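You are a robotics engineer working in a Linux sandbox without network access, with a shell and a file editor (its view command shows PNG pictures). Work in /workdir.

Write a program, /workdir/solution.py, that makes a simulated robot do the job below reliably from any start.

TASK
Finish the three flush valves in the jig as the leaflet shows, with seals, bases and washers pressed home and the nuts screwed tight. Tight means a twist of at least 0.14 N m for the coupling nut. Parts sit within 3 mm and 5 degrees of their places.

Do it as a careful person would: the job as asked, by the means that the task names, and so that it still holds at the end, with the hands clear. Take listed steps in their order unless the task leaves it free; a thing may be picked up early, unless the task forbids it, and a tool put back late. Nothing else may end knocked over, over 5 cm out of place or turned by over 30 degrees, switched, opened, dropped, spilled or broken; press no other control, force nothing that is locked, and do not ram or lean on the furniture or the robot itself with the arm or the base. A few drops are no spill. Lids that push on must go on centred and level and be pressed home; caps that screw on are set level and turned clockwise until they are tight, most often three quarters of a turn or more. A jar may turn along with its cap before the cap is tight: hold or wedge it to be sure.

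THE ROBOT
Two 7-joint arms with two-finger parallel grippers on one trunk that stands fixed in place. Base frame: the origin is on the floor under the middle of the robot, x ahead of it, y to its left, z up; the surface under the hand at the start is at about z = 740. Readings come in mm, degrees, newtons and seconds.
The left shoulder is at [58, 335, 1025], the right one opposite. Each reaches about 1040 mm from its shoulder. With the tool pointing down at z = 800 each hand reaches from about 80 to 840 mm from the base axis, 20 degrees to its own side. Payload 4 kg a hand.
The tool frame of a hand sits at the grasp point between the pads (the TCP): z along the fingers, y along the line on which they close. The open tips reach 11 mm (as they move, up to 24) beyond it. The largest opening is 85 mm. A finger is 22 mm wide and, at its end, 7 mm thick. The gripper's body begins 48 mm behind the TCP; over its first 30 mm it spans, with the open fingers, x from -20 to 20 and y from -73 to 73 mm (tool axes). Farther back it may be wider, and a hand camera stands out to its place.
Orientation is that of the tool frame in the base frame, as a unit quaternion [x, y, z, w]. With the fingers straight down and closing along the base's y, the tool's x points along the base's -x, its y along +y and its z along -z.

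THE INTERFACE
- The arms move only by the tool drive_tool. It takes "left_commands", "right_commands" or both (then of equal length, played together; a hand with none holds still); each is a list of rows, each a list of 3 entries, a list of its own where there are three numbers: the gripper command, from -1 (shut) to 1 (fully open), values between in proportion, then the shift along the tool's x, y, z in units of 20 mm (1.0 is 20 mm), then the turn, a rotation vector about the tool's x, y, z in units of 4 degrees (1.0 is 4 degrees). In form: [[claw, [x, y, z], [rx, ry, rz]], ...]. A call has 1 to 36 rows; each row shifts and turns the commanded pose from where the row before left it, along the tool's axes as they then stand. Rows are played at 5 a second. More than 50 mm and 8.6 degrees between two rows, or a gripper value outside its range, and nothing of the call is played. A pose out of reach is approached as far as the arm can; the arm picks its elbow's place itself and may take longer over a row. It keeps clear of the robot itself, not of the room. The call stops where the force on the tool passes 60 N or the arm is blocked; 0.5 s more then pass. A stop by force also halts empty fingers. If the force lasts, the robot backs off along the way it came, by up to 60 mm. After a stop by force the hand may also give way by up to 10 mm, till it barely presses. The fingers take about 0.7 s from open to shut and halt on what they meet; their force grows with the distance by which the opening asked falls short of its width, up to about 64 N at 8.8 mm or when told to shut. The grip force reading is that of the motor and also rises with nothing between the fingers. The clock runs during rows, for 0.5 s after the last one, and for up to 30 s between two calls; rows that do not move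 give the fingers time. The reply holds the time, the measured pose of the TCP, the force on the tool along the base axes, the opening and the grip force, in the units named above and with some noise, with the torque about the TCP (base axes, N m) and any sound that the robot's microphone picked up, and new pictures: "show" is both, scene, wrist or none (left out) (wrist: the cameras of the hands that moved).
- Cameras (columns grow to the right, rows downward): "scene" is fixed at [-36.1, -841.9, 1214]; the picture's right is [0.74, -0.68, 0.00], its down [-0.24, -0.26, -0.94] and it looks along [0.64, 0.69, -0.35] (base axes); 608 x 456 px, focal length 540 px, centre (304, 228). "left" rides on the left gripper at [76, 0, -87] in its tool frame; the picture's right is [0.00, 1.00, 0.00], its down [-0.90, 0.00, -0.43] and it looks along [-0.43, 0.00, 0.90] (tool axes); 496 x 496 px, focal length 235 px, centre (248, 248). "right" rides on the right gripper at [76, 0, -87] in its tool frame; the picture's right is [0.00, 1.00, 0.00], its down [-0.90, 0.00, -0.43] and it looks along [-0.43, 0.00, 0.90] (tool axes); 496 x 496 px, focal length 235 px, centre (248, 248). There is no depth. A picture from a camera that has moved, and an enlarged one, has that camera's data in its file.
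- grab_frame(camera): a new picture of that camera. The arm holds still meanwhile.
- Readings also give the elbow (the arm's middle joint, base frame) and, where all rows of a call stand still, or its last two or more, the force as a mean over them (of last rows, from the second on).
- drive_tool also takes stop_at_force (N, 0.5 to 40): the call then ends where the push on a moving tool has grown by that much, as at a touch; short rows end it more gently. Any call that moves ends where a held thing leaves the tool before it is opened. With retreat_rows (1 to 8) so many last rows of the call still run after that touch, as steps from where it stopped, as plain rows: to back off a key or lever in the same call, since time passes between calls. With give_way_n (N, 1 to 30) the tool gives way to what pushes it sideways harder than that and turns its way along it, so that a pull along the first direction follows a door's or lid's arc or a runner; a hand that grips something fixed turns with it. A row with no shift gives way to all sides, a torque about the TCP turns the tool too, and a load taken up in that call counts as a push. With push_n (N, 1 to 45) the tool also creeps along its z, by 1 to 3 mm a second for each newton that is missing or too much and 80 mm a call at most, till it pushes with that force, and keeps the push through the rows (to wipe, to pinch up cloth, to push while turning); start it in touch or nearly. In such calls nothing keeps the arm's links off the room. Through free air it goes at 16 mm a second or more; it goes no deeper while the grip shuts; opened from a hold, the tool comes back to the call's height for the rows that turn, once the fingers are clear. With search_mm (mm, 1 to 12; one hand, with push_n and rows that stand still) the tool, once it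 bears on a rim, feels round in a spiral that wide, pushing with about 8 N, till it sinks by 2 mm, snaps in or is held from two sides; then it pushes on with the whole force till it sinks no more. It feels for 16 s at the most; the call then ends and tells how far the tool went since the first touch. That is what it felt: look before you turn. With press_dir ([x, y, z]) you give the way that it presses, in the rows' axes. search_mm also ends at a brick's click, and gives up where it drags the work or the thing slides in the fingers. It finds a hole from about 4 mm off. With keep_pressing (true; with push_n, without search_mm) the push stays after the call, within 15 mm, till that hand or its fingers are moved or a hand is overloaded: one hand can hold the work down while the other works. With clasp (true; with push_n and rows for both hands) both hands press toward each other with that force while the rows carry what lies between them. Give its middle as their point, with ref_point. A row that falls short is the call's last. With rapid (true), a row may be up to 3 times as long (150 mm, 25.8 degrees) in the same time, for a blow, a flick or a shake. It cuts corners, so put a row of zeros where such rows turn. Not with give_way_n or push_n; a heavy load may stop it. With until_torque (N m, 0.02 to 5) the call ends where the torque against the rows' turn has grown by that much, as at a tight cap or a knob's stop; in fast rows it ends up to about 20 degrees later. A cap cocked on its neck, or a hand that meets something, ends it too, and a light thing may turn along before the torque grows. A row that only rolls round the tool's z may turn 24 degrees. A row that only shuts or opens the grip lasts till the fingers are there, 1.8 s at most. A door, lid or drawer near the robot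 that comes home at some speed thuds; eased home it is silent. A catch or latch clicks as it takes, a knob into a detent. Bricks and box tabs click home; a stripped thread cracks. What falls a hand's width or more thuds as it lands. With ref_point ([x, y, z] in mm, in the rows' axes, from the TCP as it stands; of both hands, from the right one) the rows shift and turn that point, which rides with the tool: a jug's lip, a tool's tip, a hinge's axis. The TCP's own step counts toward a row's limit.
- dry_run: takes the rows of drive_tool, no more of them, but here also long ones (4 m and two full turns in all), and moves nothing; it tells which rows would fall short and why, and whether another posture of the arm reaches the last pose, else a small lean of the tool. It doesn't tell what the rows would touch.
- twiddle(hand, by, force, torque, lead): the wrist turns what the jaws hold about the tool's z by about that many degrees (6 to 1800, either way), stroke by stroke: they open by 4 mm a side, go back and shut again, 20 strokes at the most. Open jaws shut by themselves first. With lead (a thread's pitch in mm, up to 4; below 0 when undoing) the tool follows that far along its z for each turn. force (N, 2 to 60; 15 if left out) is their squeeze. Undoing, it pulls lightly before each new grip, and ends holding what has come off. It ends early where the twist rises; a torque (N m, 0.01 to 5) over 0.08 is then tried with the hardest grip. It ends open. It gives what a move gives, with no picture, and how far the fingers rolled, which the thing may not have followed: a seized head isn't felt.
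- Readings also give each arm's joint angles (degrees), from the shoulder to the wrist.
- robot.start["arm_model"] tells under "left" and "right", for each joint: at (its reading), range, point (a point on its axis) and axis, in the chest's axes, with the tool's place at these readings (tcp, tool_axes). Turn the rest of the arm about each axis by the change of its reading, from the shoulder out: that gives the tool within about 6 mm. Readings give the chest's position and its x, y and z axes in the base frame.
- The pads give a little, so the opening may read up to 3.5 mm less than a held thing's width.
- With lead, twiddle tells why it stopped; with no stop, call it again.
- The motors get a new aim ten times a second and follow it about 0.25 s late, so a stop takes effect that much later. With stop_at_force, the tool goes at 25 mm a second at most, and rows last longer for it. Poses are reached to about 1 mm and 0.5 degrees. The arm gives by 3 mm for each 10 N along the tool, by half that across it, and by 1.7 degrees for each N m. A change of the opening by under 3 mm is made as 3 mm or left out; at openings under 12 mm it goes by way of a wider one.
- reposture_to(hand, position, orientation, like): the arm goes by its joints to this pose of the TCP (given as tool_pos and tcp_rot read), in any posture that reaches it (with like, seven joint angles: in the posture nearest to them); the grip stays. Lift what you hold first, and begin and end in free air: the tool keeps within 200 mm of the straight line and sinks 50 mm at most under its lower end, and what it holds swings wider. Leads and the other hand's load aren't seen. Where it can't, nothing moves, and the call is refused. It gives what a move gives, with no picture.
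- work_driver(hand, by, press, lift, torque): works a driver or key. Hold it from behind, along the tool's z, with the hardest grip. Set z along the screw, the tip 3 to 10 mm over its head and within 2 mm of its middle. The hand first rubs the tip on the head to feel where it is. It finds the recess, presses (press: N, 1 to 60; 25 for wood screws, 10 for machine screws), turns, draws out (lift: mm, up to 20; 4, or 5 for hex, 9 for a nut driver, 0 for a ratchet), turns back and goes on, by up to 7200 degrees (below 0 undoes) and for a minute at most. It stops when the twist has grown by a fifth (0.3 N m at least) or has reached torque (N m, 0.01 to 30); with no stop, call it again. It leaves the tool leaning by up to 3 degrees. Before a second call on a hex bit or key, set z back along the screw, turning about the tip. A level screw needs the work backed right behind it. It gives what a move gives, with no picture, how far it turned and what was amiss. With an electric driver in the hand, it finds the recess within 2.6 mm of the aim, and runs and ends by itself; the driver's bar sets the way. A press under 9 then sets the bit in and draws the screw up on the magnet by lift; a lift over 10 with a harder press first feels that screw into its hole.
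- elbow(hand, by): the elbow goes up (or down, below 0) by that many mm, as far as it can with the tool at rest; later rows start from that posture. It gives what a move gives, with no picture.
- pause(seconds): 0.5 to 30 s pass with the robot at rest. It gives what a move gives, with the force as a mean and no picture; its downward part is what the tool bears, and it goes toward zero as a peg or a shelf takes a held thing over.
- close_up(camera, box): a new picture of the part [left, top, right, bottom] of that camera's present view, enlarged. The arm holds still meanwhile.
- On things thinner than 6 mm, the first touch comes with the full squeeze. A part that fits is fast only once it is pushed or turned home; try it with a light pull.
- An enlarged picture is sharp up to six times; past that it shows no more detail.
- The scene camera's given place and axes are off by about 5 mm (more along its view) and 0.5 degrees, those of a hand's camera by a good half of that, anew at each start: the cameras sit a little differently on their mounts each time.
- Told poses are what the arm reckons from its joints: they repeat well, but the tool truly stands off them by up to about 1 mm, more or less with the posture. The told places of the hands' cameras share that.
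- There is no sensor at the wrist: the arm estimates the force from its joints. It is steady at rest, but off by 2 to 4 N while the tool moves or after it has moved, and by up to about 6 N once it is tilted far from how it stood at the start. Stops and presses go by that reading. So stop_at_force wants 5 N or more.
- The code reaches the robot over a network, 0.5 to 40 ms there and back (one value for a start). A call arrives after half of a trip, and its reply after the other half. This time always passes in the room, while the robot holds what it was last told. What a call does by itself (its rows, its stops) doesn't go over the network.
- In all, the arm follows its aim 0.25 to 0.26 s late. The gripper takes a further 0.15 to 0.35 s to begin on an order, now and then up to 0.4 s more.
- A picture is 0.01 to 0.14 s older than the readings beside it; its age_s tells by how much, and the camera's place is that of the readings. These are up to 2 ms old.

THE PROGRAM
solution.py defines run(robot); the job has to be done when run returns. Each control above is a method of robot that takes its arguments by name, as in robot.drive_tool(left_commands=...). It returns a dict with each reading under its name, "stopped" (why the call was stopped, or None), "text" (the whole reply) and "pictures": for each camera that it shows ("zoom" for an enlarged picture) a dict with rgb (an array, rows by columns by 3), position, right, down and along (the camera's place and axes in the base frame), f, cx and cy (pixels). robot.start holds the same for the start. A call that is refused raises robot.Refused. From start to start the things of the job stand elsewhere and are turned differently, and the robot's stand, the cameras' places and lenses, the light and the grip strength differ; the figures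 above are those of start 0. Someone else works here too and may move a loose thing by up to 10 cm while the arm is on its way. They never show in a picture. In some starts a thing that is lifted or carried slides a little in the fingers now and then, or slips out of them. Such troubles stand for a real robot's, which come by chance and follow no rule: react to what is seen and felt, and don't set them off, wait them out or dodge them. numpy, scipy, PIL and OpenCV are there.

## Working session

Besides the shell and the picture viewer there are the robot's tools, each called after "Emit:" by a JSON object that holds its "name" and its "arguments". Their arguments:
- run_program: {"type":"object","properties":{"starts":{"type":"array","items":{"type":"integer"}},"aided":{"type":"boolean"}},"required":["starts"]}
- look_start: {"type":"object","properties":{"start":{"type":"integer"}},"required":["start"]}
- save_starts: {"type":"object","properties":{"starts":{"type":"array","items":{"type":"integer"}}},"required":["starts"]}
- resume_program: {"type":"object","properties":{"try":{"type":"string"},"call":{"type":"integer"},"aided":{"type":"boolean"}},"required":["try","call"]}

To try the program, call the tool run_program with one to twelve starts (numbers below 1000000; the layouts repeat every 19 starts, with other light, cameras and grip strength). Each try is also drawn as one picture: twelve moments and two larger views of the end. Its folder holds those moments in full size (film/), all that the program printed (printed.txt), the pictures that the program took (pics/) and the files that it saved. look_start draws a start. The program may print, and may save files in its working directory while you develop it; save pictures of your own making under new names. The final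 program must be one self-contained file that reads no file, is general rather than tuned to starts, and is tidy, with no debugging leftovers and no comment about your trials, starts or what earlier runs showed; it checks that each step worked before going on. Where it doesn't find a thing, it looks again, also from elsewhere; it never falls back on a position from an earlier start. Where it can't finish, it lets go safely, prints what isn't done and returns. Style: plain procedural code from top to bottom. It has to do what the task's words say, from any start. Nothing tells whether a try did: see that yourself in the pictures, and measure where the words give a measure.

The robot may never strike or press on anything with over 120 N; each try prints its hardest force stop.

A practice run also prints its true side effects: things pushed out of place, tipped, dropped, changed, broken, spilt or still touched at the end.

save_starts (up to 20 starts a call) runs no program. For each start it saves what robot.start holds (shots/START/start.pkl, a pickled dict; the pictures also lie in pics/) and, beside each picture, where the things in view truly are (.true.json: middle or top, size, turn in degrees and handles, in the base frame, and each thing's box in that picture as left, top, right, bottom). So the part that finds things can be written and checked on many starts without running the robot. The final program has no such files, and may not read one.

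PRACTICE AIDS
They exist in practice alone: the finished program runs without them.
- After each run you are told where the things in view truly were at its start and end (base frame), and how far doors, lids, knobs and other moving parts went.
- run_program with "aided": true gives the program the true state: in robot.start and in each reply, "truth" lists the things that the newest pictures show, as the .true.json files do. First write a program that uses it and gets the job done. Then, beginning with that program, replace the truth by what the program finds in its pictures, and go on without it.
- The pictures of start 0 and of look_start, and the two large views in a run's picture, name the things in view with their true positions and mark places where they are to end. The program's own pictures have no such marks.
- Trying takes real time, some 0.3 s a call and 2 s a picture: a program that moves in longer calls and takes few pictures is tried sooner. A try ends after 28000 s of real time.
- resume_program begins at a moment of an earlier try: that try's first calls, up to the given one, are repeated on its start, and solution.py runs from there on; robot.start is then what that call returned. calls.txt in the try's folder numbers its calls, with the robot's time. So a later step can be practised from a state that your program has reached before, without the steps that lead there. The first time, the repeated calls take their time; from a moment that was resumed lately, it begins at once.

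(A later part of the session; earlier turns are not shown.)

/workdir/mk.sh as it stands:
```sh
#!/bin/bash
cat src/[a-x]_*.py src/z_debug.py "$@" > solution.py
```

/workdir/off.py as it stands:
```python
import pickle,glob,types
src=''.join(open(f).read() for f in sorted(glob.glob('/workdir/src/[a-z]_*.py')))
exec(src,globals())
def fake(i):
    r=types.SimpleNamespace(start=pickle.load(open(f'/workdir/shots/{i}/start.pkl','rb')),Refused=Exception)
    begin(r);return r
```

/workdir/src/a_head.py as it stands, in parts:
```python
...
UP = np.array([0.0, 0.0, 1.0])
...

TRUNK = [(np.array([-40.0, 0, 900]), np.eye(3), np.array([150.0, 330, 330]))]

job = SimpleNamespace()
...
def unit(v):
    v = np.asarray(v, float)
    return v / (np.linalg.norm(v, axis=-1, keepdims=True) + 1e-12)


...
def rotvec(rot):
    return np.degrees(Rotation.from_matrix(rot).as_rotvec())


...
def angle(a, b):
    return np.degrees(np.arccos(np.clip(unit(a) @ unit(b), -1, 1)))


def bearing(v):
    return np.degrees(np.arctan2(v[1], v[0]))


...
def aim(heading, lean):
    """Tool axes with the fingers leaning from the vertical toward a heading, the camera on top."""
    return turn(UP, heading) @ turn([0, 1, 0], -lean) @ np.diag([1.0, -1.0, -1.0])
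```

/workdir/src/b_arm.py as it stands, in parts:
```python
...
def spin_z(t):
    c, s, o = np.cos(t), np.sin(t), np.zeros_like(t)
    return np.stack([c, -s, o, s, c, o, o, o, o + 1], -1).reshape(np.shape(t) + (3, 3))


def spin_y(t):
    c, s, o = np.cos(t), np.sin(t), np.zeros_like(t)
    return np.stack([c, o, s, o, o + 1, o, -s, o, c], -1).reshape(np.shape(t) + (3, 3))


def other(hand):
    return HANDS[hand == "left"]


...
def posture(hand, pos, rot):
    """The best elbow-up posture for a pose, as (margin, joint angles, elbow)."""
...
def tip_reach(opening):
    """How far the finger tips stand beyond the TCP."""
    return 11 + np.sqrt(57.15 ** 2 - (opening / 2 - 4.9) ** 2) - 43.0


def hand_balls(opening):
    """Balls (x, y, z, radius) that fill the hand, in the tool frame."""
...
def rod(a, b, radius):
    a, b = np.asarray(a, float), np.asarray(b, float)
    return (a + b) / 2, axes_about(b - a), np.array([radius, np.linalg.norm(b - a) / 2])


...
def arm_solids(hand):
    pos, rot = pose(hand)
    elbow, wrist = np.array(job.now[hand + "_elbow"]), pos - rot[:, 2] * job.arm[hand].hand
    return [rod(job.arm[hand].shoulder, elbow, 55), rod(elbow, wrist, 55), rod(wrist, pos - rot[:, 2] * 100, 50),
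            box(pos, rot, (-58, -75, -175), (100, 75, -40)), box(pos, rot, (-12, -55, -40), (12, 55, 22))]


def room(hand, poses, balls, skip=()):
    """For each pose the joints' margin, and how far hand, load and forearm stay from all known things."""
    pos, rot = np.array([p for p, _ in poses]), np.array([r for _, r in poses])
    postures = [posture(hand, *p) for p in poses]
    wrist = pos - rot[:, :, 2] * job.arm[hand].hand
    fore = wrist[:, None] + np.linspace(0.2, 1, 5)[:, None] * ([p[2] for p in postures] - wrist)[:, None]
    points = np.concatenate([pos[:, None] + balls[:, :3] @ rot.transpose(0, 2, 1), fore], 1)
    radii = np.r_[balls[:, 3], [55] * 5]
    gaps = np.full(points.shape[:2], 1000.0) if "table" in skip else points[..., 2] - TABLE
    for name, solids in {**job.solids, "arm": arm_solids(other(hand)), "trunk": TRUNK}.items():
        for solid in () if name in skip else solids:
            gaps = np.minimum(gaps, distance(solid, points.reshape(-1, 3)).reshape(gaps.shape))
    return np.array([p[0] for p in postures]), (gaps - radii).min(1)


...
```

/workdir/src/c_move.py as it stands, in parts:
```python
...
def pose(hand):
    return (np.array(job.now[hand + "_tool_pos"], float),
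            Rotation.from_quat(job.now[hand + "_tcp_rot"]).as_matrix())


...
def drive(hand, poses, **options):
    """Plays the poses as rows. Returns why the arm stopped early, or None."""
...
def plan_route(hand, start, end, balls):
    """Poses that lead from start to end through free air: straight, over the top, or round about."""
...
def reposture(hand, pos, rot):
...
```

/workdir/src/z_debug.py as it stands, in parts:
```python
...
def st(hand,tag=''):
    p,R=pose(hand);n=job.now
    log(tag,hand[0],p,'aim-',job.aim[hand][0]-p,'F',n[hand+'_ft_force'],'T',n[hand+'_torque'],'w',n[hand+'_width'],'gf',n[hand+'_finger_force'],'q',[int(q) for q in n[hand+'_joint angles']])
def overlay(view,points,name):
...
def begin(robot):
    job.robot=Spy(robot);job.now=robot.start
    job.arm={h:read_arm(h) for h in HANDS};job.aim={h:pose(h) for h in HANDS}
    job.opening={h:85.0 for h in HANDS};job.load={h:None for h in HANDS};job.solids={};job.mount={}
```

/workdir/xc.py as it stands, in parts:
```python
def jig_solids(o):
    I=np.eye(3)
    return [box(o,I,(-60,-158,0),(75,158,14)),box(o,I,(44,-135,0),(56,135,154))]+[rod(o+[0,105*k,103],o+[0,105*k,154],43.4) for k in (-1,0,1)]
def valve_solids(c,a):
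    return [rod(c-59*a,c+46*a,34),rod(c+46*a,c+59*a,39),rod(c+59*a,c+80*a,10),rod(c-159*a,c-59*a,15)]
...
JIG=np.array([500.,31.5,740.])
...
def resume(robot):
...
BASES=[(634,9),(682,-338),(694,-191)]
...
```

```bash
cd /workdir && cat > t4.py <<'E'
exec(open('off.py').read());import time
fake(1);exec(open('xc.py').read())
cup=JIG+[0,-105.5,0];job.solids['jig']=jig_solids(JIG)
job.solids['v']=valve_solids(cup+[0,0,169],UP)+[rod(cup+[0,0,220],cup+[0,0,260],39),rod(cup+[0,0,220],cup+[0,0,304],23)]
job.now=dict(job.now);R=aim(65,25);p=np.array([501,-76,1059.])
job.now['right_tool_pos']=p;job.now['right_tcp_rot']=Rotation.from_matrix(R).as_quat();job.now['right_elbow']=posture('right',p,R)[2]
R=aim(0,57);T=cup+[-26,-1,25];p=T-R[:,2]*tip_reach(4)
end=(p-R[:,2]*50-[25,0,0],R)
print(posture('left',*end), job.now['right_elbow'])
for skip in (['arm'],['trunk'],['arm','trunk']):
    print(skip,room('left',[end,(p,R)],hand_balls(45),skip))
E
python3 t4.py; cat runs/018_start1/calls.txt | tail -30 | cut -c1-200; cat x8.py
```

```text
(np.float64(16.929257793046673), array([  51. ,   63.8,  -45.4,  112.3,  103.4,   92.7, -158.1]), array([ 297.8,   42.3, 1210.6])) [ 179.2 -336.6 1427. ]
['arm'] (array([16.9, 21.8]), array([-44.3,   4.6]))
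['trunk'] (array([16.9, 21.8]), array([45.8,  4.6]))
['arm', 'trunk'] (array([16.9, 21.8]), array([45.8,  4.6]))
221 223.0 s drive_tool
222 223.0 s grab_frame
223 224.6 s drive_tool
224 227.3 s drive_tool
225 229.1 s drive_tool
226 231.0 s drive_tool
227 232.9 s drive_tool
228 232.9 s grab_frame
229 234.0 s drive_tool
230 236.7 s drive_tool
231 238.3 s drive_tool
232 240.3 s drive_tool
233 242.2 s drive_tool
234 242.2 s grab_frame
235 243.3 s drive_tool
236 246.0 s drive_tool
237 248.0 s drive_tool
238 250.0 s drive_tool
239 251.9 s drive_tool
240 251.9 s grab_frame
241 253.1 s drive_tool
242 255.8 s drive_tool
243 257.6 s drive_tool
244 259.7 s drive_tool
245 261.6 s drive_tool
246 261.6 s grab_frame
247 262.7 s drive_tool
248 266.1 s drive_tool
249 267.9 s drive_tool
250 267.9 s close_up
def run(robot):
    resume(robot);job.opening['right']=70
    cup=JIG+[0,-105.5,0]
    job.solids['v']=valve_solids(cup+[0,0,169],UP)+[rod(cup+[0,0,220],cup+[0,0,260],39),rod(cup+[0,0,220],cup+[0,0,304],23)]
    job.solids['things']=[rod([x,y,740],[x,y,823],39) for x,y in BASES[:2]]
    watch('left',cup+[0,0,290],[260,300],[-90,-70,-110],[100,90,80,70,60])
    cl,al=fetch('nut',np.array([498,-433,740.]),12,np.array([-1,0,11.5]),78,0,42,headings=[0,30,60])
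    b,a=np.array([500.5,-76.2,961.]),unit([1,-.4,57.3]);top=b+83*a
    p,R=choose('right',top+[0,0,25],cl,[65],[25],58)
    travel('right',p-level(bearing(np.cross(UP,R[:,1])))*62,R);rest()
    cl,al,s=in_hand('right','nut',cl,al,42,at=10,slack=(3,1,3),tip=8)
    p,R=pose('right');zoom('left',p+R@cl,40)
    b,a,s=fit_part([zoom('right',top-[0,0,25],50)],'base',b,a,slack=(3,3,1),lean=1,heights=(25,100),covers=[('nut',p+R@cl,R@al),('washer',b+35*a,a)])
    top=b+83*a;log('top',top)
    slide('right',*put_pose(R,cl,al,top+15*a,a));slide('right',*put_pose(R,cl,al,top+3*a,a),step=5);rest();st('right')
    free=force('right')[2]
    zoom('right',top,40);zoom('left',top,50)
    why=slide('right',*put_pose(R,cl,al,top-16*a,a),step=3,stop_at_force=6);st('right')
    def height():
        p,R=pose('right');return round((p+R@cl-top)@a,2)
    log('h',height(),truths('nut','flush'));zoom('left',top,50)
    shift('right',[0,0,-3]);st('right')
    for k in range(5):
        for j in range(2):
            p,R=pose('right')
            screw('right',p+R@cl,a,-40,2);st('right',str(height()))
        log(truths('nut','flush'))
        grip('right',68);screw('right',top,a,80,step=7.5);grip('right',0)
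    zoom('left',top,50)
```

View /workdir/start0/pics/000_scene.png

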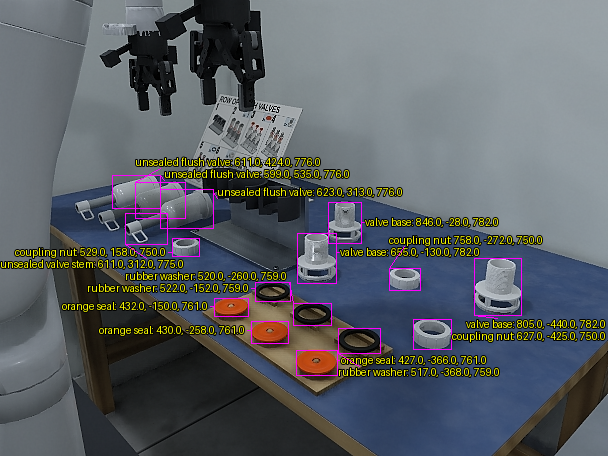

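```bash
cd /workdir && ls runs/018_start1 runs/018_start1/film
```

```text
runs/018_start1:
calls.txt
film
film.png
o001_c6_nut.jpg
o002_c12_nut.jpg
o003_c15_nut.jpg
o004_c17_base.jpg
pics
printed.txt
solution.py

runs/018_start1/film:
00_161s.png
01_169s.png
02_179s.png
03_188s.png
04_200s.png
05_211s.png
06_211s.png
07_223s.png
08_237s.png
09_250s.png
10_266s.png
11_268s.png
```

View /workdir/runs/018_start1/film.png

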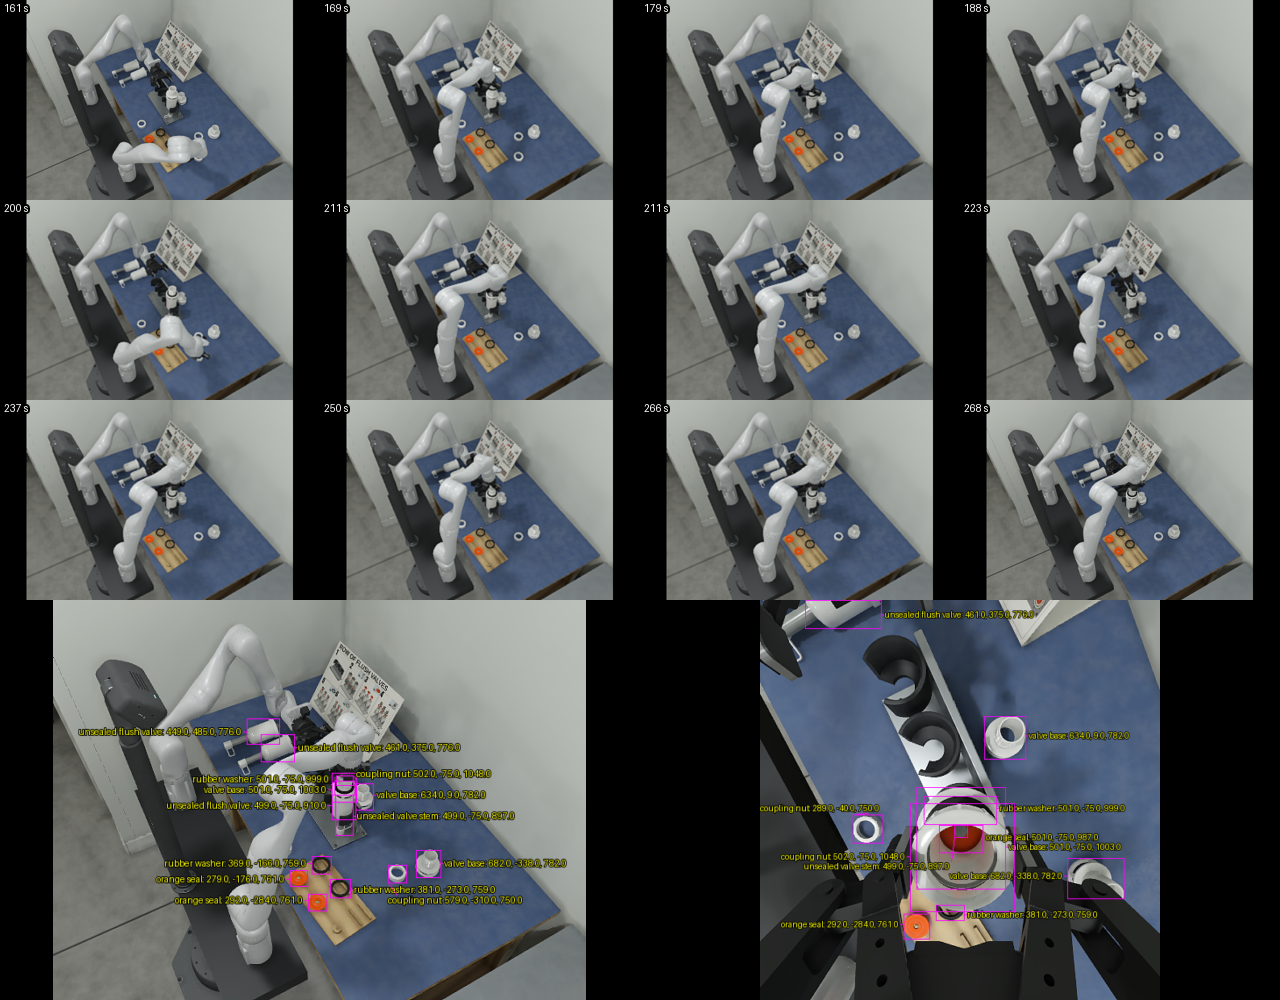

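```bash
cd /workdir && python3 -c "
from PIL import Image
im=Image.open('runs/018_start1/film/04_200s.png');print(im.size)
im.resize((im.width*2,im.height*2),Image.LANCZOS).save('tmp/a.png')"
```

```text
(640, 400)
```

View /workdir/tmp/a.png

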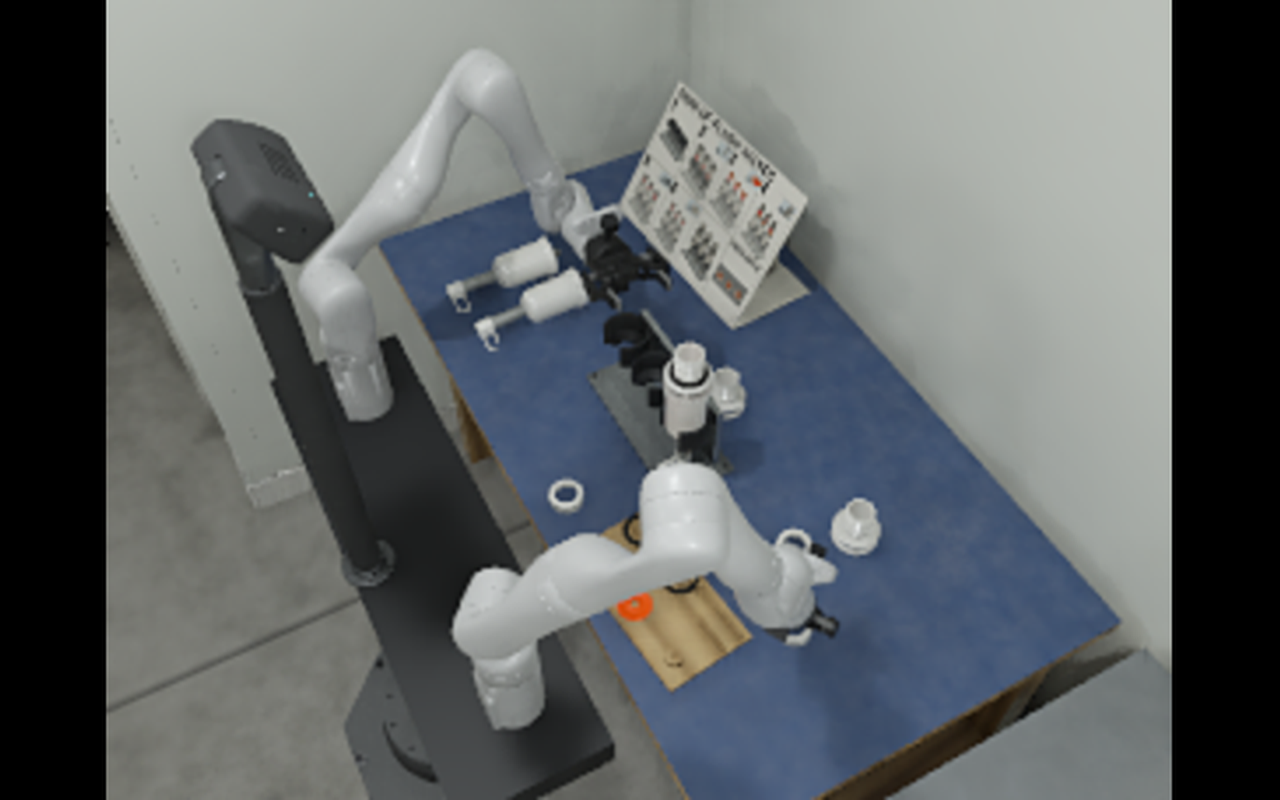

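```bash
cd /workdir && python3 - <<'E'
s=open('src/a_head.py').read()
s=s.replace('''TRUNK = [(np.array([-40.0, 0, 900]), np.eye(3), np.array([150.0, 330, 330]))]
''','''# The robot's own columns as (x, y, top, radius): one under each shoulder and one under its head.
COLUMNS = [(60, 330, 1070, 50), (60, -330, 1070, 50), (-90, 0, 1700, 110)]
''')
open('src/a_head.py','w').write(s)
s=open('src/b_arm.py').read()
s=s.replace('''    for name, solids in {**job.solids, "arm": arm_solids(other(hand)), "trunk": TRUNK}.items():
''','''    trunk = [rod((x, y, 0), (x, y, top), radius) for x, y, top, radius in COLUMNS]
    for name, solids in {**job.solids, "arm": arm_solids(other(hand)), "trunk": trunk}.items():
''')
open('src/b_arm.py','w').write(s)
E
python3 t4.py; ./mk.sh xc.py x9.py
```

```text
(np.float64(16.929257793046673), array([  51. ,   63.8,  -45.4,  112.3,  103.4,   92.7, -158.1]), array([ 297.8,   42.3, 1210.6])) [ 179.2 -336.6 1427. ]
['arm'] (array([16.9, 21.8]), array([45.8,  4.6]))
['trunk'] (array([16.9, 21.8]), array([45.8,  4.6]))
['arm', 'trunk'] (array([16.9, 21.8]), array([45.8,  4.6]))
```

Emit:
{"name": "resume_program", "arguments": {"try": "018_start1", "call": 218, "aided": true}}

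```text
start 1: the program crashed; ended at 227 s after 1 calls; force stops 0; side effects: vj nut3 is still touched; picture: runs/020_start1/film.png
truly, at the start (base frame, mm): unsealed flush valve middle [449.0, 485.0, 776.0], turned -91.0 degrees; unsealed flush valve middle [461.0, 374.0, 776.0], turned -88.0 degrees; unsealed flush valve middle [473.0, 263.0, 776.0], turned -85.0 degrees; orange seal middle [279.0, -176.0, 761.0], turned -83.0 degrees; valve base middle [634.0, 9.0, 782.0], turned -26.0 degrees; rubber washer middle [369.0, -166.0, 759.0], turned -83.0 degrees; coupling nut middle [289.0, -40.0, 750.0], turned 162.0 degrees; orange seal middle [292.0, -284.0, 761.0], turned -83.0 degrees; valve base middle [682.0, -338.0, 782.0], turned 102.0 degrees; rubber washer middle [381.0, -273.0, 759.0], turned -83.0 degrees; coupling nut middle [579.0, -310.0, 750.0], turned -123.0 degrees; orange seal middle [304.0, -391.0, 761.0], turned -83.0 degrees; valve base middle [694.0, -191.0, 782.0], turned 158.0 degrees; rubber washer middle [394.0, -381.0, 759.0], turned -83.0 degrees; coupling nut middle [498.0, -433.0, 750.0], turned -76.0 degrees; unsealed valve stem middle [461.0, 262.0, 775.0], slid to -0.0 (shut 0.0, open -32.0)
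truly, at the end (base frame, mm): unsealed flush valve middle [449.0, 485.0, 776.0], turned -91.0 degrees; unsealed flush valve middle [461.0, 375.0, 776.0], turned -88.0 degrees; unsealed flush valve middle [500.0, -75.0, 909.0], turned -177.0 degrees; orange seal middle [279.0, -176.0, 761.0], turned -83.0 degrees; valve base middle [634.0, 9.0, 782.0], turned -26.0 degrees; rubber washer middle [369.0, -166.0, 759.0], turned -83.0 degrees; coupling nut middle [289.0, -40.0, 750.0], turned 162.0 degrees; orange seal middle [292.0, -284.0, 761.0], turned -83.0 degrees; valve base middle [682.0, -338.0, 782.0], turned 102.0 degrees; rubber washer middle [381.0, -273.0, 759.0], turned -83.0 degrees; coupling nut middle [579.0, -310.0, 750.0], turned -123.0 degrees; orange seal middle [502.0, -74.0, 987.0], turned -170.0 degrees; valve base middle [502.0, -74.0, 1003.0], turned -170.0 degrees; rubber washer middle [502.0, -74.0, 999.0], turned -149.0 degrees; coupling nut middle [503.0, -73.0, 1049.0], turned -42.0 degrees; unsealed valve stem middle [499.0, -75.0, 897.0], slid to -0.2 (shut 0.0, open -32.0)
truly, parts that move: unsealed valve stem slides from 0 (shut) to -32 (open) mm: -0 at the start, -0.2 to -0 on the way, -0.2 at the end
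   [1] drive_tool >> the left upper arm leant on something, up to 26 N | stops so far: 1 | stopped in row 6 (left hand): the arm was blocked (upper arm on something outside); the commanded pose is now the measured one
Traceback (most recent call last):
  File "solution.py", line 776, in run
    travel('left',p-R[:,2]*50-[25,0,0],R);rest();st('left');snap('left')
    ~~~~~~^^^^^^^^^^^^^^^^^^^^^^^^^^^^^^^
  File "solution.py", line 395, in travel
    raise Trouble(f"the {hand} hand was stopped on its way: {why}")
<run_path>.Trouble: the left hand was stopped on its way: stopped in row 6 (left hand): the arm was blocked (upper arm on something outside); the commanded pose is now the measured one
```

View /workdir/runs/020_start1/film.png

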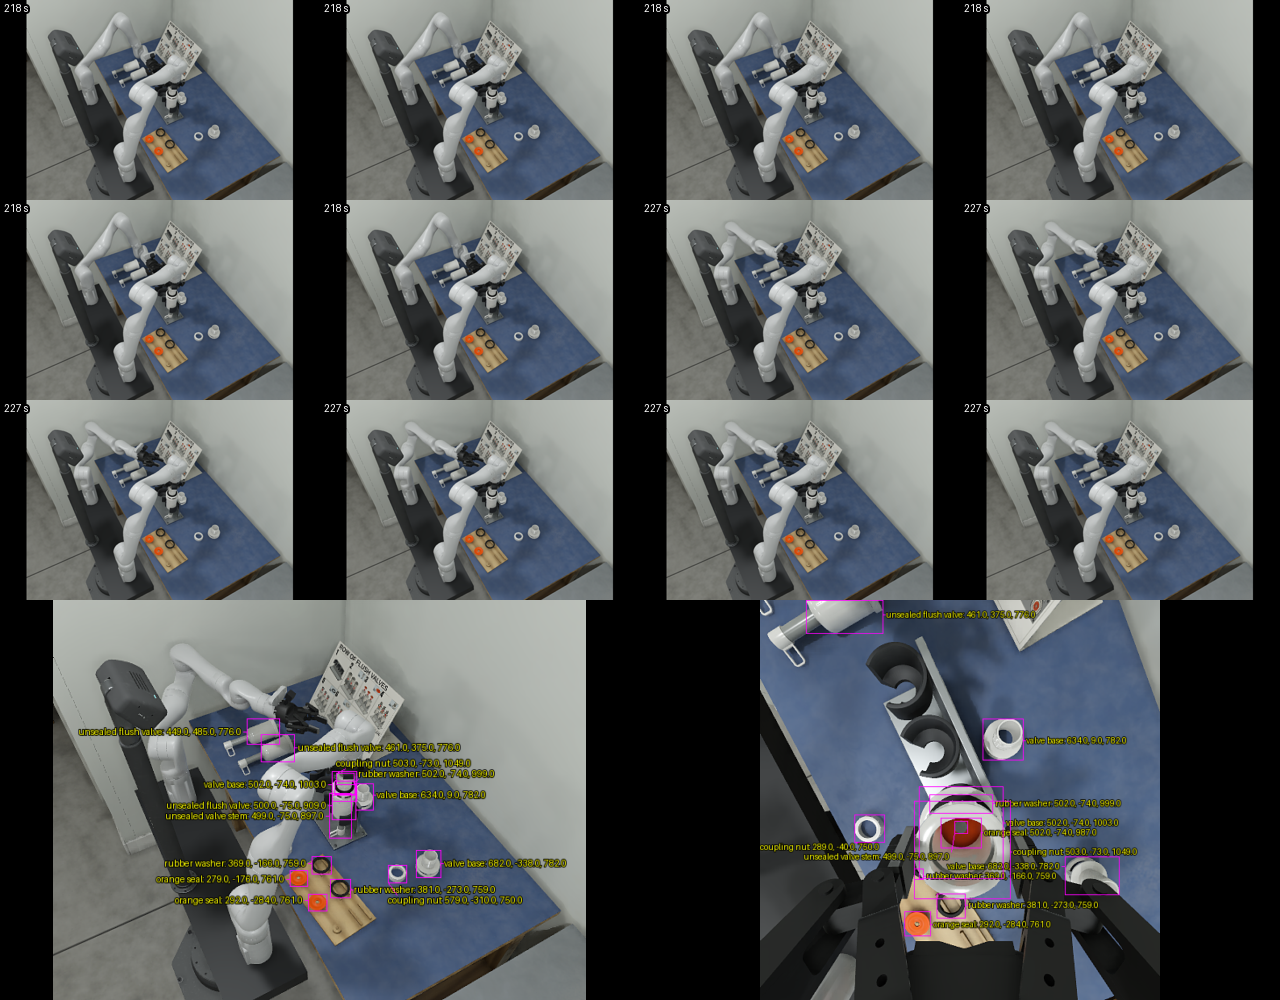

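```bash
cd /workdir && cat > x10.py <<'E'
def run(robot):
    resume(robot);job.opening['right']=0
    cup=JIG+[0,-105.5,0]
    job.solids['v']=valve_solids(cup+[0,0,169],UP)+[rod(cup+[0,0,220],cup+[0,0,260],39),rod(cup+[0,0,220],cup+[0,0,304],23)]
    job.solids['things']=[rod([x,y,740],[x,y,823],39) for x,y in BASES[:2]]+[rod([289,-40,740],[289,-40,760],29)]
    R=aim(0,57);T=cup+[-26,-1,25];p=T-R[:,2]*tip_reach(4)
    job.opening['left']=45
    st('left');print(job.now['left_elbow'])
    r=plan_route('left',job.aim['left'],(p-R[:,2]*50-[25,0,0],R),hand_balls(85))
    for q in r:
        m,j,e=posture('left',*q);print(q[0],'hd %.0f'%bearing(np.cross(UP,q[1][:,1])),'lean %.0f'%angle(q[1][:,2],-UP),'m %.0f'%m,j,e)
    for q in r[:7]:
        why=drive('left',[q]);st('left');print(job.now['left_elbow'])
        if why: break
E
./mk.sh xc.py x10.py
```

```text
(no output)
```

Emit:
{"name": "resume_program", "arguments": {"try": "018_start1", "call": 218}}

```text
start 1: the program ran to its end; ended at 225 s after 7 calls; force stops 0; side effects: vj nut3 is still touched; picture: runs/021_start1/film.png
truly, at the start (base frame, mm): unsealed flush valve middle [449.0, 485.0, 776.0], turned -91.0 degrees; unsealed flush valve middle [461.0, 374.0, 776.0], turned -88.0 degrees; unsealed flush valve middle [473.0, 263.0, 776.0], turned -85.0 degrees; orange seal middle [279.0, -176.0, 761.0], turned -83.0 degrees; valve base middle [634.0, 9.0, 782.0], turned -26.0 degrees; rubber washer middle [369.0, -166.0, 759.0], turned -83.0 degrees; coupling nut middle [289.0, -40.0, 750.0], turned 162.0 degrees; orange seal middle [292.0, -284.0, 761.0], turned -83.0 degrees; valve base middle [682.0, -338.0, 782.0], turned 102.0 degrees; rubber washer middle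 [381.0, -273.0, 759.0], turned -83.0 degrees; coupling nut middle [579.0, -310.0, 750.0], turned -123.0 degrees; orange seal middle [304.0, -391.0, 761.0], turned -83.0 degrees; valve base middle [694.0, -191.0, 782.0], turned 158.0 degrees; rubber washer middle [394.0, -381.0, 759.0], turned -83.0 degrees; coupling nut middle [498.0, -433.0, 750.0], turned -76.0 degrees; unsealed valve stem middle [461.0, 262.0, 775.0], slid to -0.0 (shut 0.0, open -32.0)
truly, at the end (base frame, mm): unsealed flush valve middle [449.0, 485.0, 776.0], turned -91.0 degrees; unsealed flush valve middle [461.0, 375.0, 776.0], turned -88.0 degrees; unsealed flush valve middle [500.0, -75.0, 909.0], turned -177.0 degrees; orange seal middle [279.0, -176.0, 761.0], turned -83.0 degrees; valve base middle [634.0, 9.0, 782.0], turned -26.0 degrees; rubber washer middle [369.0, -166.0, 759.0], turned -83.0 degrees; coupling nut middle [289.0, -40.0, 750.0], turned 162.0 degrees; orange seal middle [292.0, -284.0, 761.0], turned -83.0 degrees; valve base middle [682.0, -338.0, 782.0], turned 102.0 degrees; rubber washer middle [381.0, -273.0, 759.0], turned -83.0 degrees; coupling nut middle [579.0, -310.0, 750.0], turned -123.0 degrees; orange seal middle [502.0, -74.0, 987.0], turned -170.0 degrees; valve base middle [502.0, -74.0, 1003.0], turned -170.0 degrees; rubber washer middle [502.0, -74.0, 999.0], turned -149.0 degrees; coupling nut middle [503.0, -74.0, 1049.0], turned -42.0 degrees; unsealed valve stem middle [499.0, -75.0, 897.0], slid to -0.2 (shut 0.0, open -32.0)
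truly, parts that move: unsealed valve stem slides from 0 (shut) to -32 (open) mm: -0 at the start, -0.2 to -0 on the way, -0.2 at the end
0.1    8.1  -73.3  132.8   76.7   80.7 -134.9] [ 119.3  335.6 1441.2]
[ 418.8  182.7 1069.5] hd 18 lean 65 m 12 [  27.2   11.1  -48.2  132.8   77.3   79.3 -139.9] [ 132.3  298.3 1437.5]
[ 414.7  157.4 1043.2] hd 16 lean 65 m 12 [  41.6   15.1  -35.7  132.8   78.3   77.8 -144.7] [ 141.9  262.9 1431. ]
[ 410.1  134.9 1016.8] hd 14 lean 64 m 12 [  50.1   19.2  -28.7  132.8   79.6   76.1 -149.1] [ 148.8  229.3 1422. ]
[405.1 115.  990.4] hd 13 lean 63 m 12 [  55.8   23.4  -24.3  132.8   81.3   74.5 -153.4] [ 153.8  197.5 1410.9]
[401.9  89.7 964.1] hd 11 lean 62 m 14 [  60.2   28.   -20.9  131.4   83.1   73.  -156.7] [ 158.2  164.  1396.1]
[399.2  62.2 937.7] hd 9 lean 61 m 16 [  63.5   32.7  -18.4  129.2   85.    71.6 -159.1] [ 161.3  132.1 1378.8]
[396.6  34.8 911.4] hd 7 lean 60 m 14 [  66.1   37.2  -16.6  126.5   86.8   70.3 -160.9] [ 163.3  103.  1359.8]
[394.    7.3 885. ] hd 5 lean 60 m 13 [  68.1   41.5  -15.2  123.5   88.5   69.  -162. ] [ 164.3   76.7 1339.6]
[391.3 -20.1 858.6] hd 4 lean 59 m 13 [  60.5   48.2  -27.3  120.1   92.8   77.4 -162.3] [ 214.6   62.3 1304.9]
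[388.7 -47.6 832.3] hd 2 lean 58 m 13 [  62.5   52.1  -25.6  116.4   94.7   76.  -162. ] [ 213.6   41.2 1283.2]
[386.  -75.  805.9] hd 0 lean 57 m 17 [  51.    63.8  -45.4  112.3  103.4   92.7 -158.1] [ 297.8   42.3 1210.6]
[1|220]  l [ 494.8   92.4 1048.4] aim- [ 0.2  0.1 -0.2] F [-2.0, -1.3, 0.9] T [-0.45, -0.06, 0.35] w 44.8 gf 0.1 q [-11, 47, -2, 115, -89, 96, 162]
[364.1, 396.0, 1308.1]
[2|221]  l [ 490.7  106.8 1056.4] aim- [-0.5  0.1  0.2] F [-2.4, -1.9, 1.6] T [-0.35, 0.14, 0.6] w 44.8 gf 0.1 q [-12, 43, -1, 123, -93, 94, 166]
[340.0, 400.0, 1331.0]
[3|222]  l [ 485.7  121.3 1065.1] aim- [-0.3  0.1 -0. ] F [-0.4, -0.8, 3.3] T [-0.12, 0.17, 0.24] w 44.8 gf 0.1 q [-14, 38, 0, 130, -98, 92, 169]
[313.8, 399.0, 1353.0]
[4|222]  l [ 507.1  143.4 1073.1] aim- [ 0.3 -0.6  0.4] F [-2.8, -1.9, 2.5] T [-0.17, 0.13, 0.51] w 44.8 gf 0.1 q [-14, 34, 1, 132, -102, 89, 167]
[292.1, 397.0, 1370.0]
[5|223]  l [ 536.5  166.9 1082.2] aim- [-0.3  0.1 -0.2] F [0.0, -2.9, 1.5] T [-0.3, 0.02, 0.36] w 44.8 gf 0.1 q [-14, 31, 2, 132, -108, 86, 164]
[272.1, 391.0, 1382.9]
[6|224]  l [ 562.3  189.9 1090.8] aim- [ 0.  -0.3 -0.4] F [-0.1, -3.6, 3.8] T [-0.1, 0.31, 0.59] w 44.8 gf 0.1 q [-13, 27, 3, 132, -114, 81, 161]
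[250.2, 382.1, 1396.9]
[7|225]  l [ 586.2  208.  1099. ] aim- [-0.7 -0.5 -0.1] F [0.1, -2.6, 1.6] T [-0.3, 0.13, 0.46] w 44.8 gf 0.0 q [-11, 24, 4, 132, -121, 74, 159]
[229.9, 370.0, 1408.1]
```

```bash
cd /workdir && cat > x10.py <<'E'
import time
def fk(hand,q):
    arm=job.arm[hand];t=np.radians(np.asarray(q,float))*arm.signs
    f=spin_z(t[...,0])@spin_y(t[...,1]);e=arm.shoulder+arm.upper*f[...,2]
    f=f@spin_z(t[...,2])@spin_y(t[...,3]);w=e+arm.fore*f[...,2]
    f=f@spin_z(t[...,4])@spin_y(t[...,5])@spin_z(t[...,6])@arm.twist
    return w+arm.hand*f[...,2],f,e,w
def run(robot):
    begin(robot)
    for hand,goals in (('left',[((520,300,1000),0,20),((600,200,1050),-90,75),((450,380,1000),0,-11),((500,150,1100),0,57),((500,300,1100),90,20),((500,300,1100),-120,20),((500,300,1100),180,0),((500,400,1100),0,0)]),
                       ('right',[((800,-400,950),0,25),((350,-200,950),110,25),((350,-400,950),-110,25),((600,0,1100),65,25),((600,0,1100),-15,25)])):
      for p,h,l in goals:
        q0=np.array(job.now[hand+'_joint angles']);P,F,e,w=fk(hand,q0);pp,R=pose(hand)
        print('fk err',P-pp,rotvec(F.T@R),e-job.now[hand+'_elbow'])
        m,q,e=posture(hand,np.array(p,float),aim(h,l))
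        path=fk(hand,q0+np.linspace(0,1,30)[:,None]*(q-q0))[0]
        d=unit(path[-1]-path[0]);off=np.linalg.norm(np.cross(path-path[0],d),axis=1).max();sink=min(path[0,2],path[-1,2])-path[:,2].min()
        t=job.now['t'];t0=time.time()
        try: reposture(hand,np.array(p,float),aim(h,l))
        except robot.Refused as x: print('refused',x)
        print(p,h,l,'m %.0f'%m,'dq',q-q0,'off %.0f sink %.0f'%(off,sink),'dt %.1f real %.1f'%(job.now['t']-t,time.time()-t0),'q-like',job.now[hand+'_joint angles']-q,'err',pose(hand)[0]-p)
E
./mk.sh xc.py x10.py
```

```text
(no output)
```

Emit:
{"name": "run_program", "arguments": {"starts": [1]}}

```text
start 1: the program ran to its end; ended at 100 s after 13 calls; force stops 0; side effects: none; picture: runs/022_start1/film.png
truly, at the start (base frame, mm): unsealed flush valve middle [449.0, 485.0, 776.0], turned -91.0 degrees; unsealed flush valve middle [461.0, 374.0, 776.0], turned -88.0 degrees; unsealed flush valve middle [473.0, 263.0, 776.0], turned -85.0 degrees; orange seal middle [279.0, -176.0, 761.0], turned -83.0 degrees; valve base middle [634.0, 9.0, 782.0], turned -26.0 degrees; rubber washer middle [369.0, -166.0, 759.0], turned -83.0 degrees; coupling nut middle [289.0, -40.0, 750.0], turned 162.0 degrees; orange seal middle [292.0, -284.0, 761.0], turned -83.0 degrees; valve base middle [682.0, -338.0, 782.0], turned 102.0 degrees; rubber washer middle [381.0, -273.0, 759.0], turned -83.0 degrees; coupling nut middle [579.0, -310.0, 750.0], turned -123.0 degrees; orange seal middle [304.0, -391.0, 761.0], turned -83.0 degrees; valve base middle [694.0, -191.0, 782.0], turned 158.0 degrees; rubber washer middle [394.0, -381.0, 759.0], turned -83.0 degrees; coupling nut middle [498.0, -433.0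, 750.0], turned -76.0 degrees; unsealed valve stem middle [461.0, 262.0, 775.0], slid to -0.0 (shut 0.0, open -32.0)
truly, at the end (base frame, mm): unsealed flush valve middle [449.0, 485.0, 776.0], turned -91.0 degrees; unsealed flush valve middle [461.0, 374.0, 776.0], turned -88.0 degrees; unsealed flush valve middle [473.0, 263.0, 776.0], turned -85.0 degrees; orange seal middle [279.0, -176.0, 761.0], turned -83.0 degrees; valve base middle [634.0, 9.0, 782.0], turned -26.0 degrees; rubber washer middle [369.0, -166.0, 759.0], turned -83.0 degrees; coupling nut middle [289.0, -40.0, 750.0], turned 162.0 degrees; orange seal middle [292.0, -284.0, 761.0], turned -83.0 degrees; valve base middle [682.0, -338.0, 782.0], turned 102.0 degrees; rubber washer middle [381.0, -273.0, 759.0], turned -83.0 degrees; coupling nut middle [579.0, -310.0, 750.0], turned -123.0 degrees; orange seal middle [304.0, -391.0, 761.0], turned -83.0 degrees; valve base middle [694.0, -191.0, 782.0], turned 158.0 degrees; rubber washer middle [394.0, -381.0, 759.0], turned -83.0 degrees; coupling nut middle [498.0, -433.0, 750.0], turned -76.0 degrees; unsealed valve stem middle [449.0, 374.0, 775.0], slid to -0.0 (shut 0.0, open -32.0)
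truly, parts that move: unsealed valve stem slides from 0 (shut) to -32 (open) mm: -0 at the start, -0 to -0 on the way, -0 at the end
[ 5.3  1.3 -3.1]
(450, 380, 1000) 0 -11 m 36 dq [  11.3  -27.8    6.1   11.7   60.4   -0.8 -123.3] off 61 sink 20 dt 6.9 real 3.4 q-like [ 1.2  0.3  2.9 -0.6 -0.7 -0.3  1.8] err [-0.1  0.   0. ]
fk err [ 4.3  7.4 -2. ] [ 0.  -0.1 -0.1] [ 4.5  0.8 -1.3]
(500, 150, 1100) 0 57 m 21 dq [ -22.5  -16.1  -75.6   36.2   74.7  -33.1 -106.5] off 50 sink 1 dt 5.9 real 3.0 q-like [ 9.7 -1.7 14.5 -1.   0.7 -5.1  1. ] err [ 0.1 -0.4 -0.7]
fk err [16.1  3.9 -1.1] [ 0. -0. -0.] [11.7 -0.5 -0.5]
(500, 300, 1100) 90 20 m 28 dq [ 64.3  16.1 101.9 -49.1 -71.4  47.1   4.5] off 52 sink 26 dt 5.2 real 2.7 q-like [-0.7 -0.9 -0.2  1.   0.5 -0.5  0.7] err [ 0.2  0.  -0.2]
fk err [-3.4  8.3  1.5] [ 0.  -0.1 -0. ] [-4.9  1.4  1.1]
(500, 300, 1100) -120 20 m 20 dq [-57.3   7.7 -56.7  -8.5 -14.7   8.4 214.1] off 28 sink 29 dt 11.5 real 5.5 q-like [ 0.4  1.1  0.8 -1.3  0.7  0.5  0.7] err [0.5 0.2 0.1]
fk err [ 6.   7.2 -3.9] [ 0.  0. -0.] [ 6.3  1.  -1.5]
(500, 300, 1100) 180 0 m 23 dq [-10.7   0.9 -38.1   9.8  30.8  -3.8  35.1] off 13 sink 8 dt 2.5 real 1.4 q-like [ 1.6  1.4  2.2 -1.4  0.9 -0.3  1. ] err [ 0.3  0.1 -0.8]
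fk err [13.3  5.3 -6.4] [-0.   0.1  0. ] [10.6  0.6 -3.2]
(500, 400, 1100) 0 0 m 29 dq [  10.7  -12.8   46.8    0.8  -22.4   -6.1 -148.3] off 13 sink 10 dt 8.0 real 3.7 q-like [-0.1  0.9  0.7 -1.  -0.1  0.2  0.9] err [ 0.2 -0.6  0. ]
fk err [12.8 -5.3 -4.8] [-0.1 -0.   0. ] [ 8.9  0.  -1.9]
(800, -400, 950) 0 25 m 44 dq [  35.5   27.4   73.6  -31.2  -11.4  -39.7 -140.4] off 44 sink 0 dt 7.7 real 3.6 q-like [-0.9 -0.  -0.7  0.6  0.4 -0.4  0.4] err [-0.2  0.2  0.1]
fk err [-2.1 -5.9 -2.7] [0.1 0.  0. ] [-1.5  1.4 -1.1]
(350, -200, 950) 110 25 m 28 dq [-12.8 -32.5 -19.8  59.7 -28.7   6.4 112.6] off 26 sink 1 dt 6.4 real 3.1 q-like [-0.5  0.4  0.4 -0.1  0.3 -0.1  0.9] err [ 0.1  0.2 -0.1]
fk err [ 2.2 -6.1 -2.3] [-0.  -0.1  0. ] [ 2.4  0.4 -1.2]
(350, -400, 950) -110 25 m 29 dq [   9.1    0.     0.5   -0.7   49.4   12.1 -256.4] off 33 sink 19 dt 13.5 real 6.6 q-like [ 3.1 -0.4  5.2  0.1 -0.8 -1.5  2.3] err [-0.1 -0.5 -0.4]
fk err [ 2.  -4.6 -1.5] [-0.  -0.   0.1] [-0.2  1.5 -1.4]
(600, 0, 1100) 65 25 m 47 dq [ 29.4  16.3  11.4 -56.8 -36.9   1.9 177.8] off 47 sink 0 dt 9.6 real 4.6 q-like [-0.9  0.  -1.2  0.5  0.6 -0.2 -0.1] err [-0.1  0.  -0.2]
fk err [-0.1 -3.1 -2.1] [ 0.1 -0.1  0.1] [-3.3  2.7 -1.4]
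(600, 0, 1100) -15 25 m 36 dq [  20.     3.6    2.4   -6.9   36.8   11.1 -101.1] off 13 sink 15 dt 5.8 real 2.8 q-like [ 1.1 -0.6  3.2  1.  -2.1 -1.   0.7] err [0.2 0.  0.1]
```

```bash
cd /workdir; cat runs/022_start1/printed.txt
```

```text
fk err [ 6.3  4.6 -2.2] [-0.  -0.1 -0. ] [ 3.6 -0.3 -0.6]
(520, 300, 1000) 0 20 m 38 dq [ -26.3   -1.8   -6.8   27.     9.2  -43.4 -169.2] off 13 sink 0 dt 9.2 real 4.4 q-like [-0.4  1.2  0.3 -1.   0.7  0.1  0.4] err [0.1 0.1 0.2]
fk err [ 7.9  8.1 -2.1] [0.  0.  0.1] [ 6.8  0.9 -1.5]
(600, 200, 1050) -90 75 m 35 dq [ -4.6  35.2  11.6 -27.8 -71.3  38.1 141.7] off 68 sink 33 dt 7.8 real 3.7 q-like [-1.4  1.5 -1.9 -1.3  1.9 -0.3 -0.8] err [-0.2  0.2  0. ]
fk err [ 4.   7.6 -5.5] [-0.  0. -0.] [ 5.3  1.3 -3.1]
(450, 380, 1000) 0 -11 m 36 dq [  11.3  -27.8    6.1   11.7   60.4   -0.8 -123.3] off 61 sink 20 dt 6.9 real 3.4 q-like [ 1.2  0.3  2.9 -0.6 -0.7 -0.3  1.8] err [-0.1  0.   0. ]
fk err [ 4.3  7.4 -2. ] [ 0.  -0.1 -0.1] [ 4.5  0.8 -1.3]
(500, 150, 1100) 0 57 m 21 dq [ -22.5  -16.1  -75.6   36.2   74.7  -33.1 -106.5] off 50 sink 1 dt 5.9 real 3.0 q-like [ 9.7 -1.7 14.5 -1.   0.7 -5.1  1. ] err [ 0.1 -0.4 -0.7]
fk err [16.1  3.9 -1.1] [ 0. -0. -0.] [11.7 -0.5 -0.5]
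(500, 300, 1100) 90 20 m 28 dq [ 64.3  16.1 101.9 -49.1 -71.4  47.1   4.5] off 52 sink 26 dt 5.2 real 2.7 q-like [-0.7 -0.9 -0.2  1.   0.5 -0.5  0.7] err [ 0.2  0.  -0.2]
fk err [-3.4  8.3  1.5] [ 0.  -0.1 -0. ] [-4.9  1.4  1.1]
(500, 300, 1100) -120 20 m 20 dq [-57.3   7.7 -56.7  -8.5 -14.7   8.4 214.1] off 28 sink 29 dt 11.5 real 5.5 q-like [ 0.4  1.1  0.8 -1.3  0.7  0.5  0.7] err [0.5 0.2 0.1]
fk err [ 6.   7.2 -3.9] [ 0.  0. -0.] [ 6.3  1.  -1.5]
(500, 300, 1100) 180 0 m 23 dq [-10.7   0.9 -38.1   9.8  30.8  -3.8  35.1] off 13 sink 8 dt 2.5 real 1.4 q-like [ 1.6  1.4  2.2 -1.4  0.9 -0.3  1. ] err [ 0.3  0.1 -0.8]
fk err [13.3  5.3 -6.4] [-0.   0.1  0. ] [10.6  0.6 -3.2]
(500, 400, 1100) 0 0 m 29 dq [  10.7  -12.8   46.8    0.8  -22.4   -6.1 -148.3] off 13 sink 10 dt 8.0 real 3.7 q-like [-0.1  0.9  0.7 -1.  -0.1  0.2  0.9] err [ 0.2 -0.6  0. ]
fk err [12.8 -5.3 -4.8] [-0.1 -0.   0. ] [ 8.9  0.  -1.9]
(800, -400, 950) 0 25 m 44 dq [  35.5   27.4   73.6  -31.2  -11.4  -39.7 -140.4] off 44 sink 0 dt 7.7 real 3.6 q-like [-0.9 -0.  -0.7  0.6  0.4 -0.4  0.4] err [-0.2  0.2  0.1]
fk err [-2.1 -5.9 -2.7] [0.1 0.  0. ] [-1.5  1.4 -1.1]
(350, -200, 950) 110 25 m 28 dq [-12.8 -32.5 -19.8  59.7 -28.7   6.4 112.6] off 26 sink 1 dt 6.4 real 3.1 q-like [-0.5  0.4  0.4 -0.1  0.3 -0.1  0.9] err [ 0.1  0.2 -0.1]
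fk err [ 2.2 -6.1 -2.3] [-0.  -0.1  0. ] [ 2.4  0.4 -1.2]
(350, -400, 950) -110 25 m 29 dq [   9.1    0.     0.5   -0.7   49.4   12.1 -256.4] off 33 sink 19 dt 13.5 real 6.6 q-like [ 3.1 -0.4  5.2  0.1 -0.8 -1.5  2.3] err [-0.1 -0.5 -0.4]
fk err [ 2.  -4.6 -1.5] [-0.  -0.   0.1] [-0.2  1.5 -1.4]
(600, 0, 1100) 65 25 m 47 dq [ 29.4  16.3  11.4 -56.8 -36.9   1.9 177.8] off 47 sink 0 dt 9.6 real 4.6 q-like [-0.9  0.  -1.2  0.5  0.6 -0.2 -0.1] err [-0.1  0.  -0.2]
fk err [-0.1 -3.1 -2.1] [ 0.1 -0.1  0.1] [-3.3  2.7 -1.4]
(600, 0, 1100) -15 25 m 36 dq [  20.     3.6    2.4   -6.9   36.8   11.1 -101.1] off 13 sink 15 dt 5.8 real 2.8 q-like [ 1.1 -0.6  3.2  1.  -2.1 -1.   0.7] err [0.2 0.  0.1]
```

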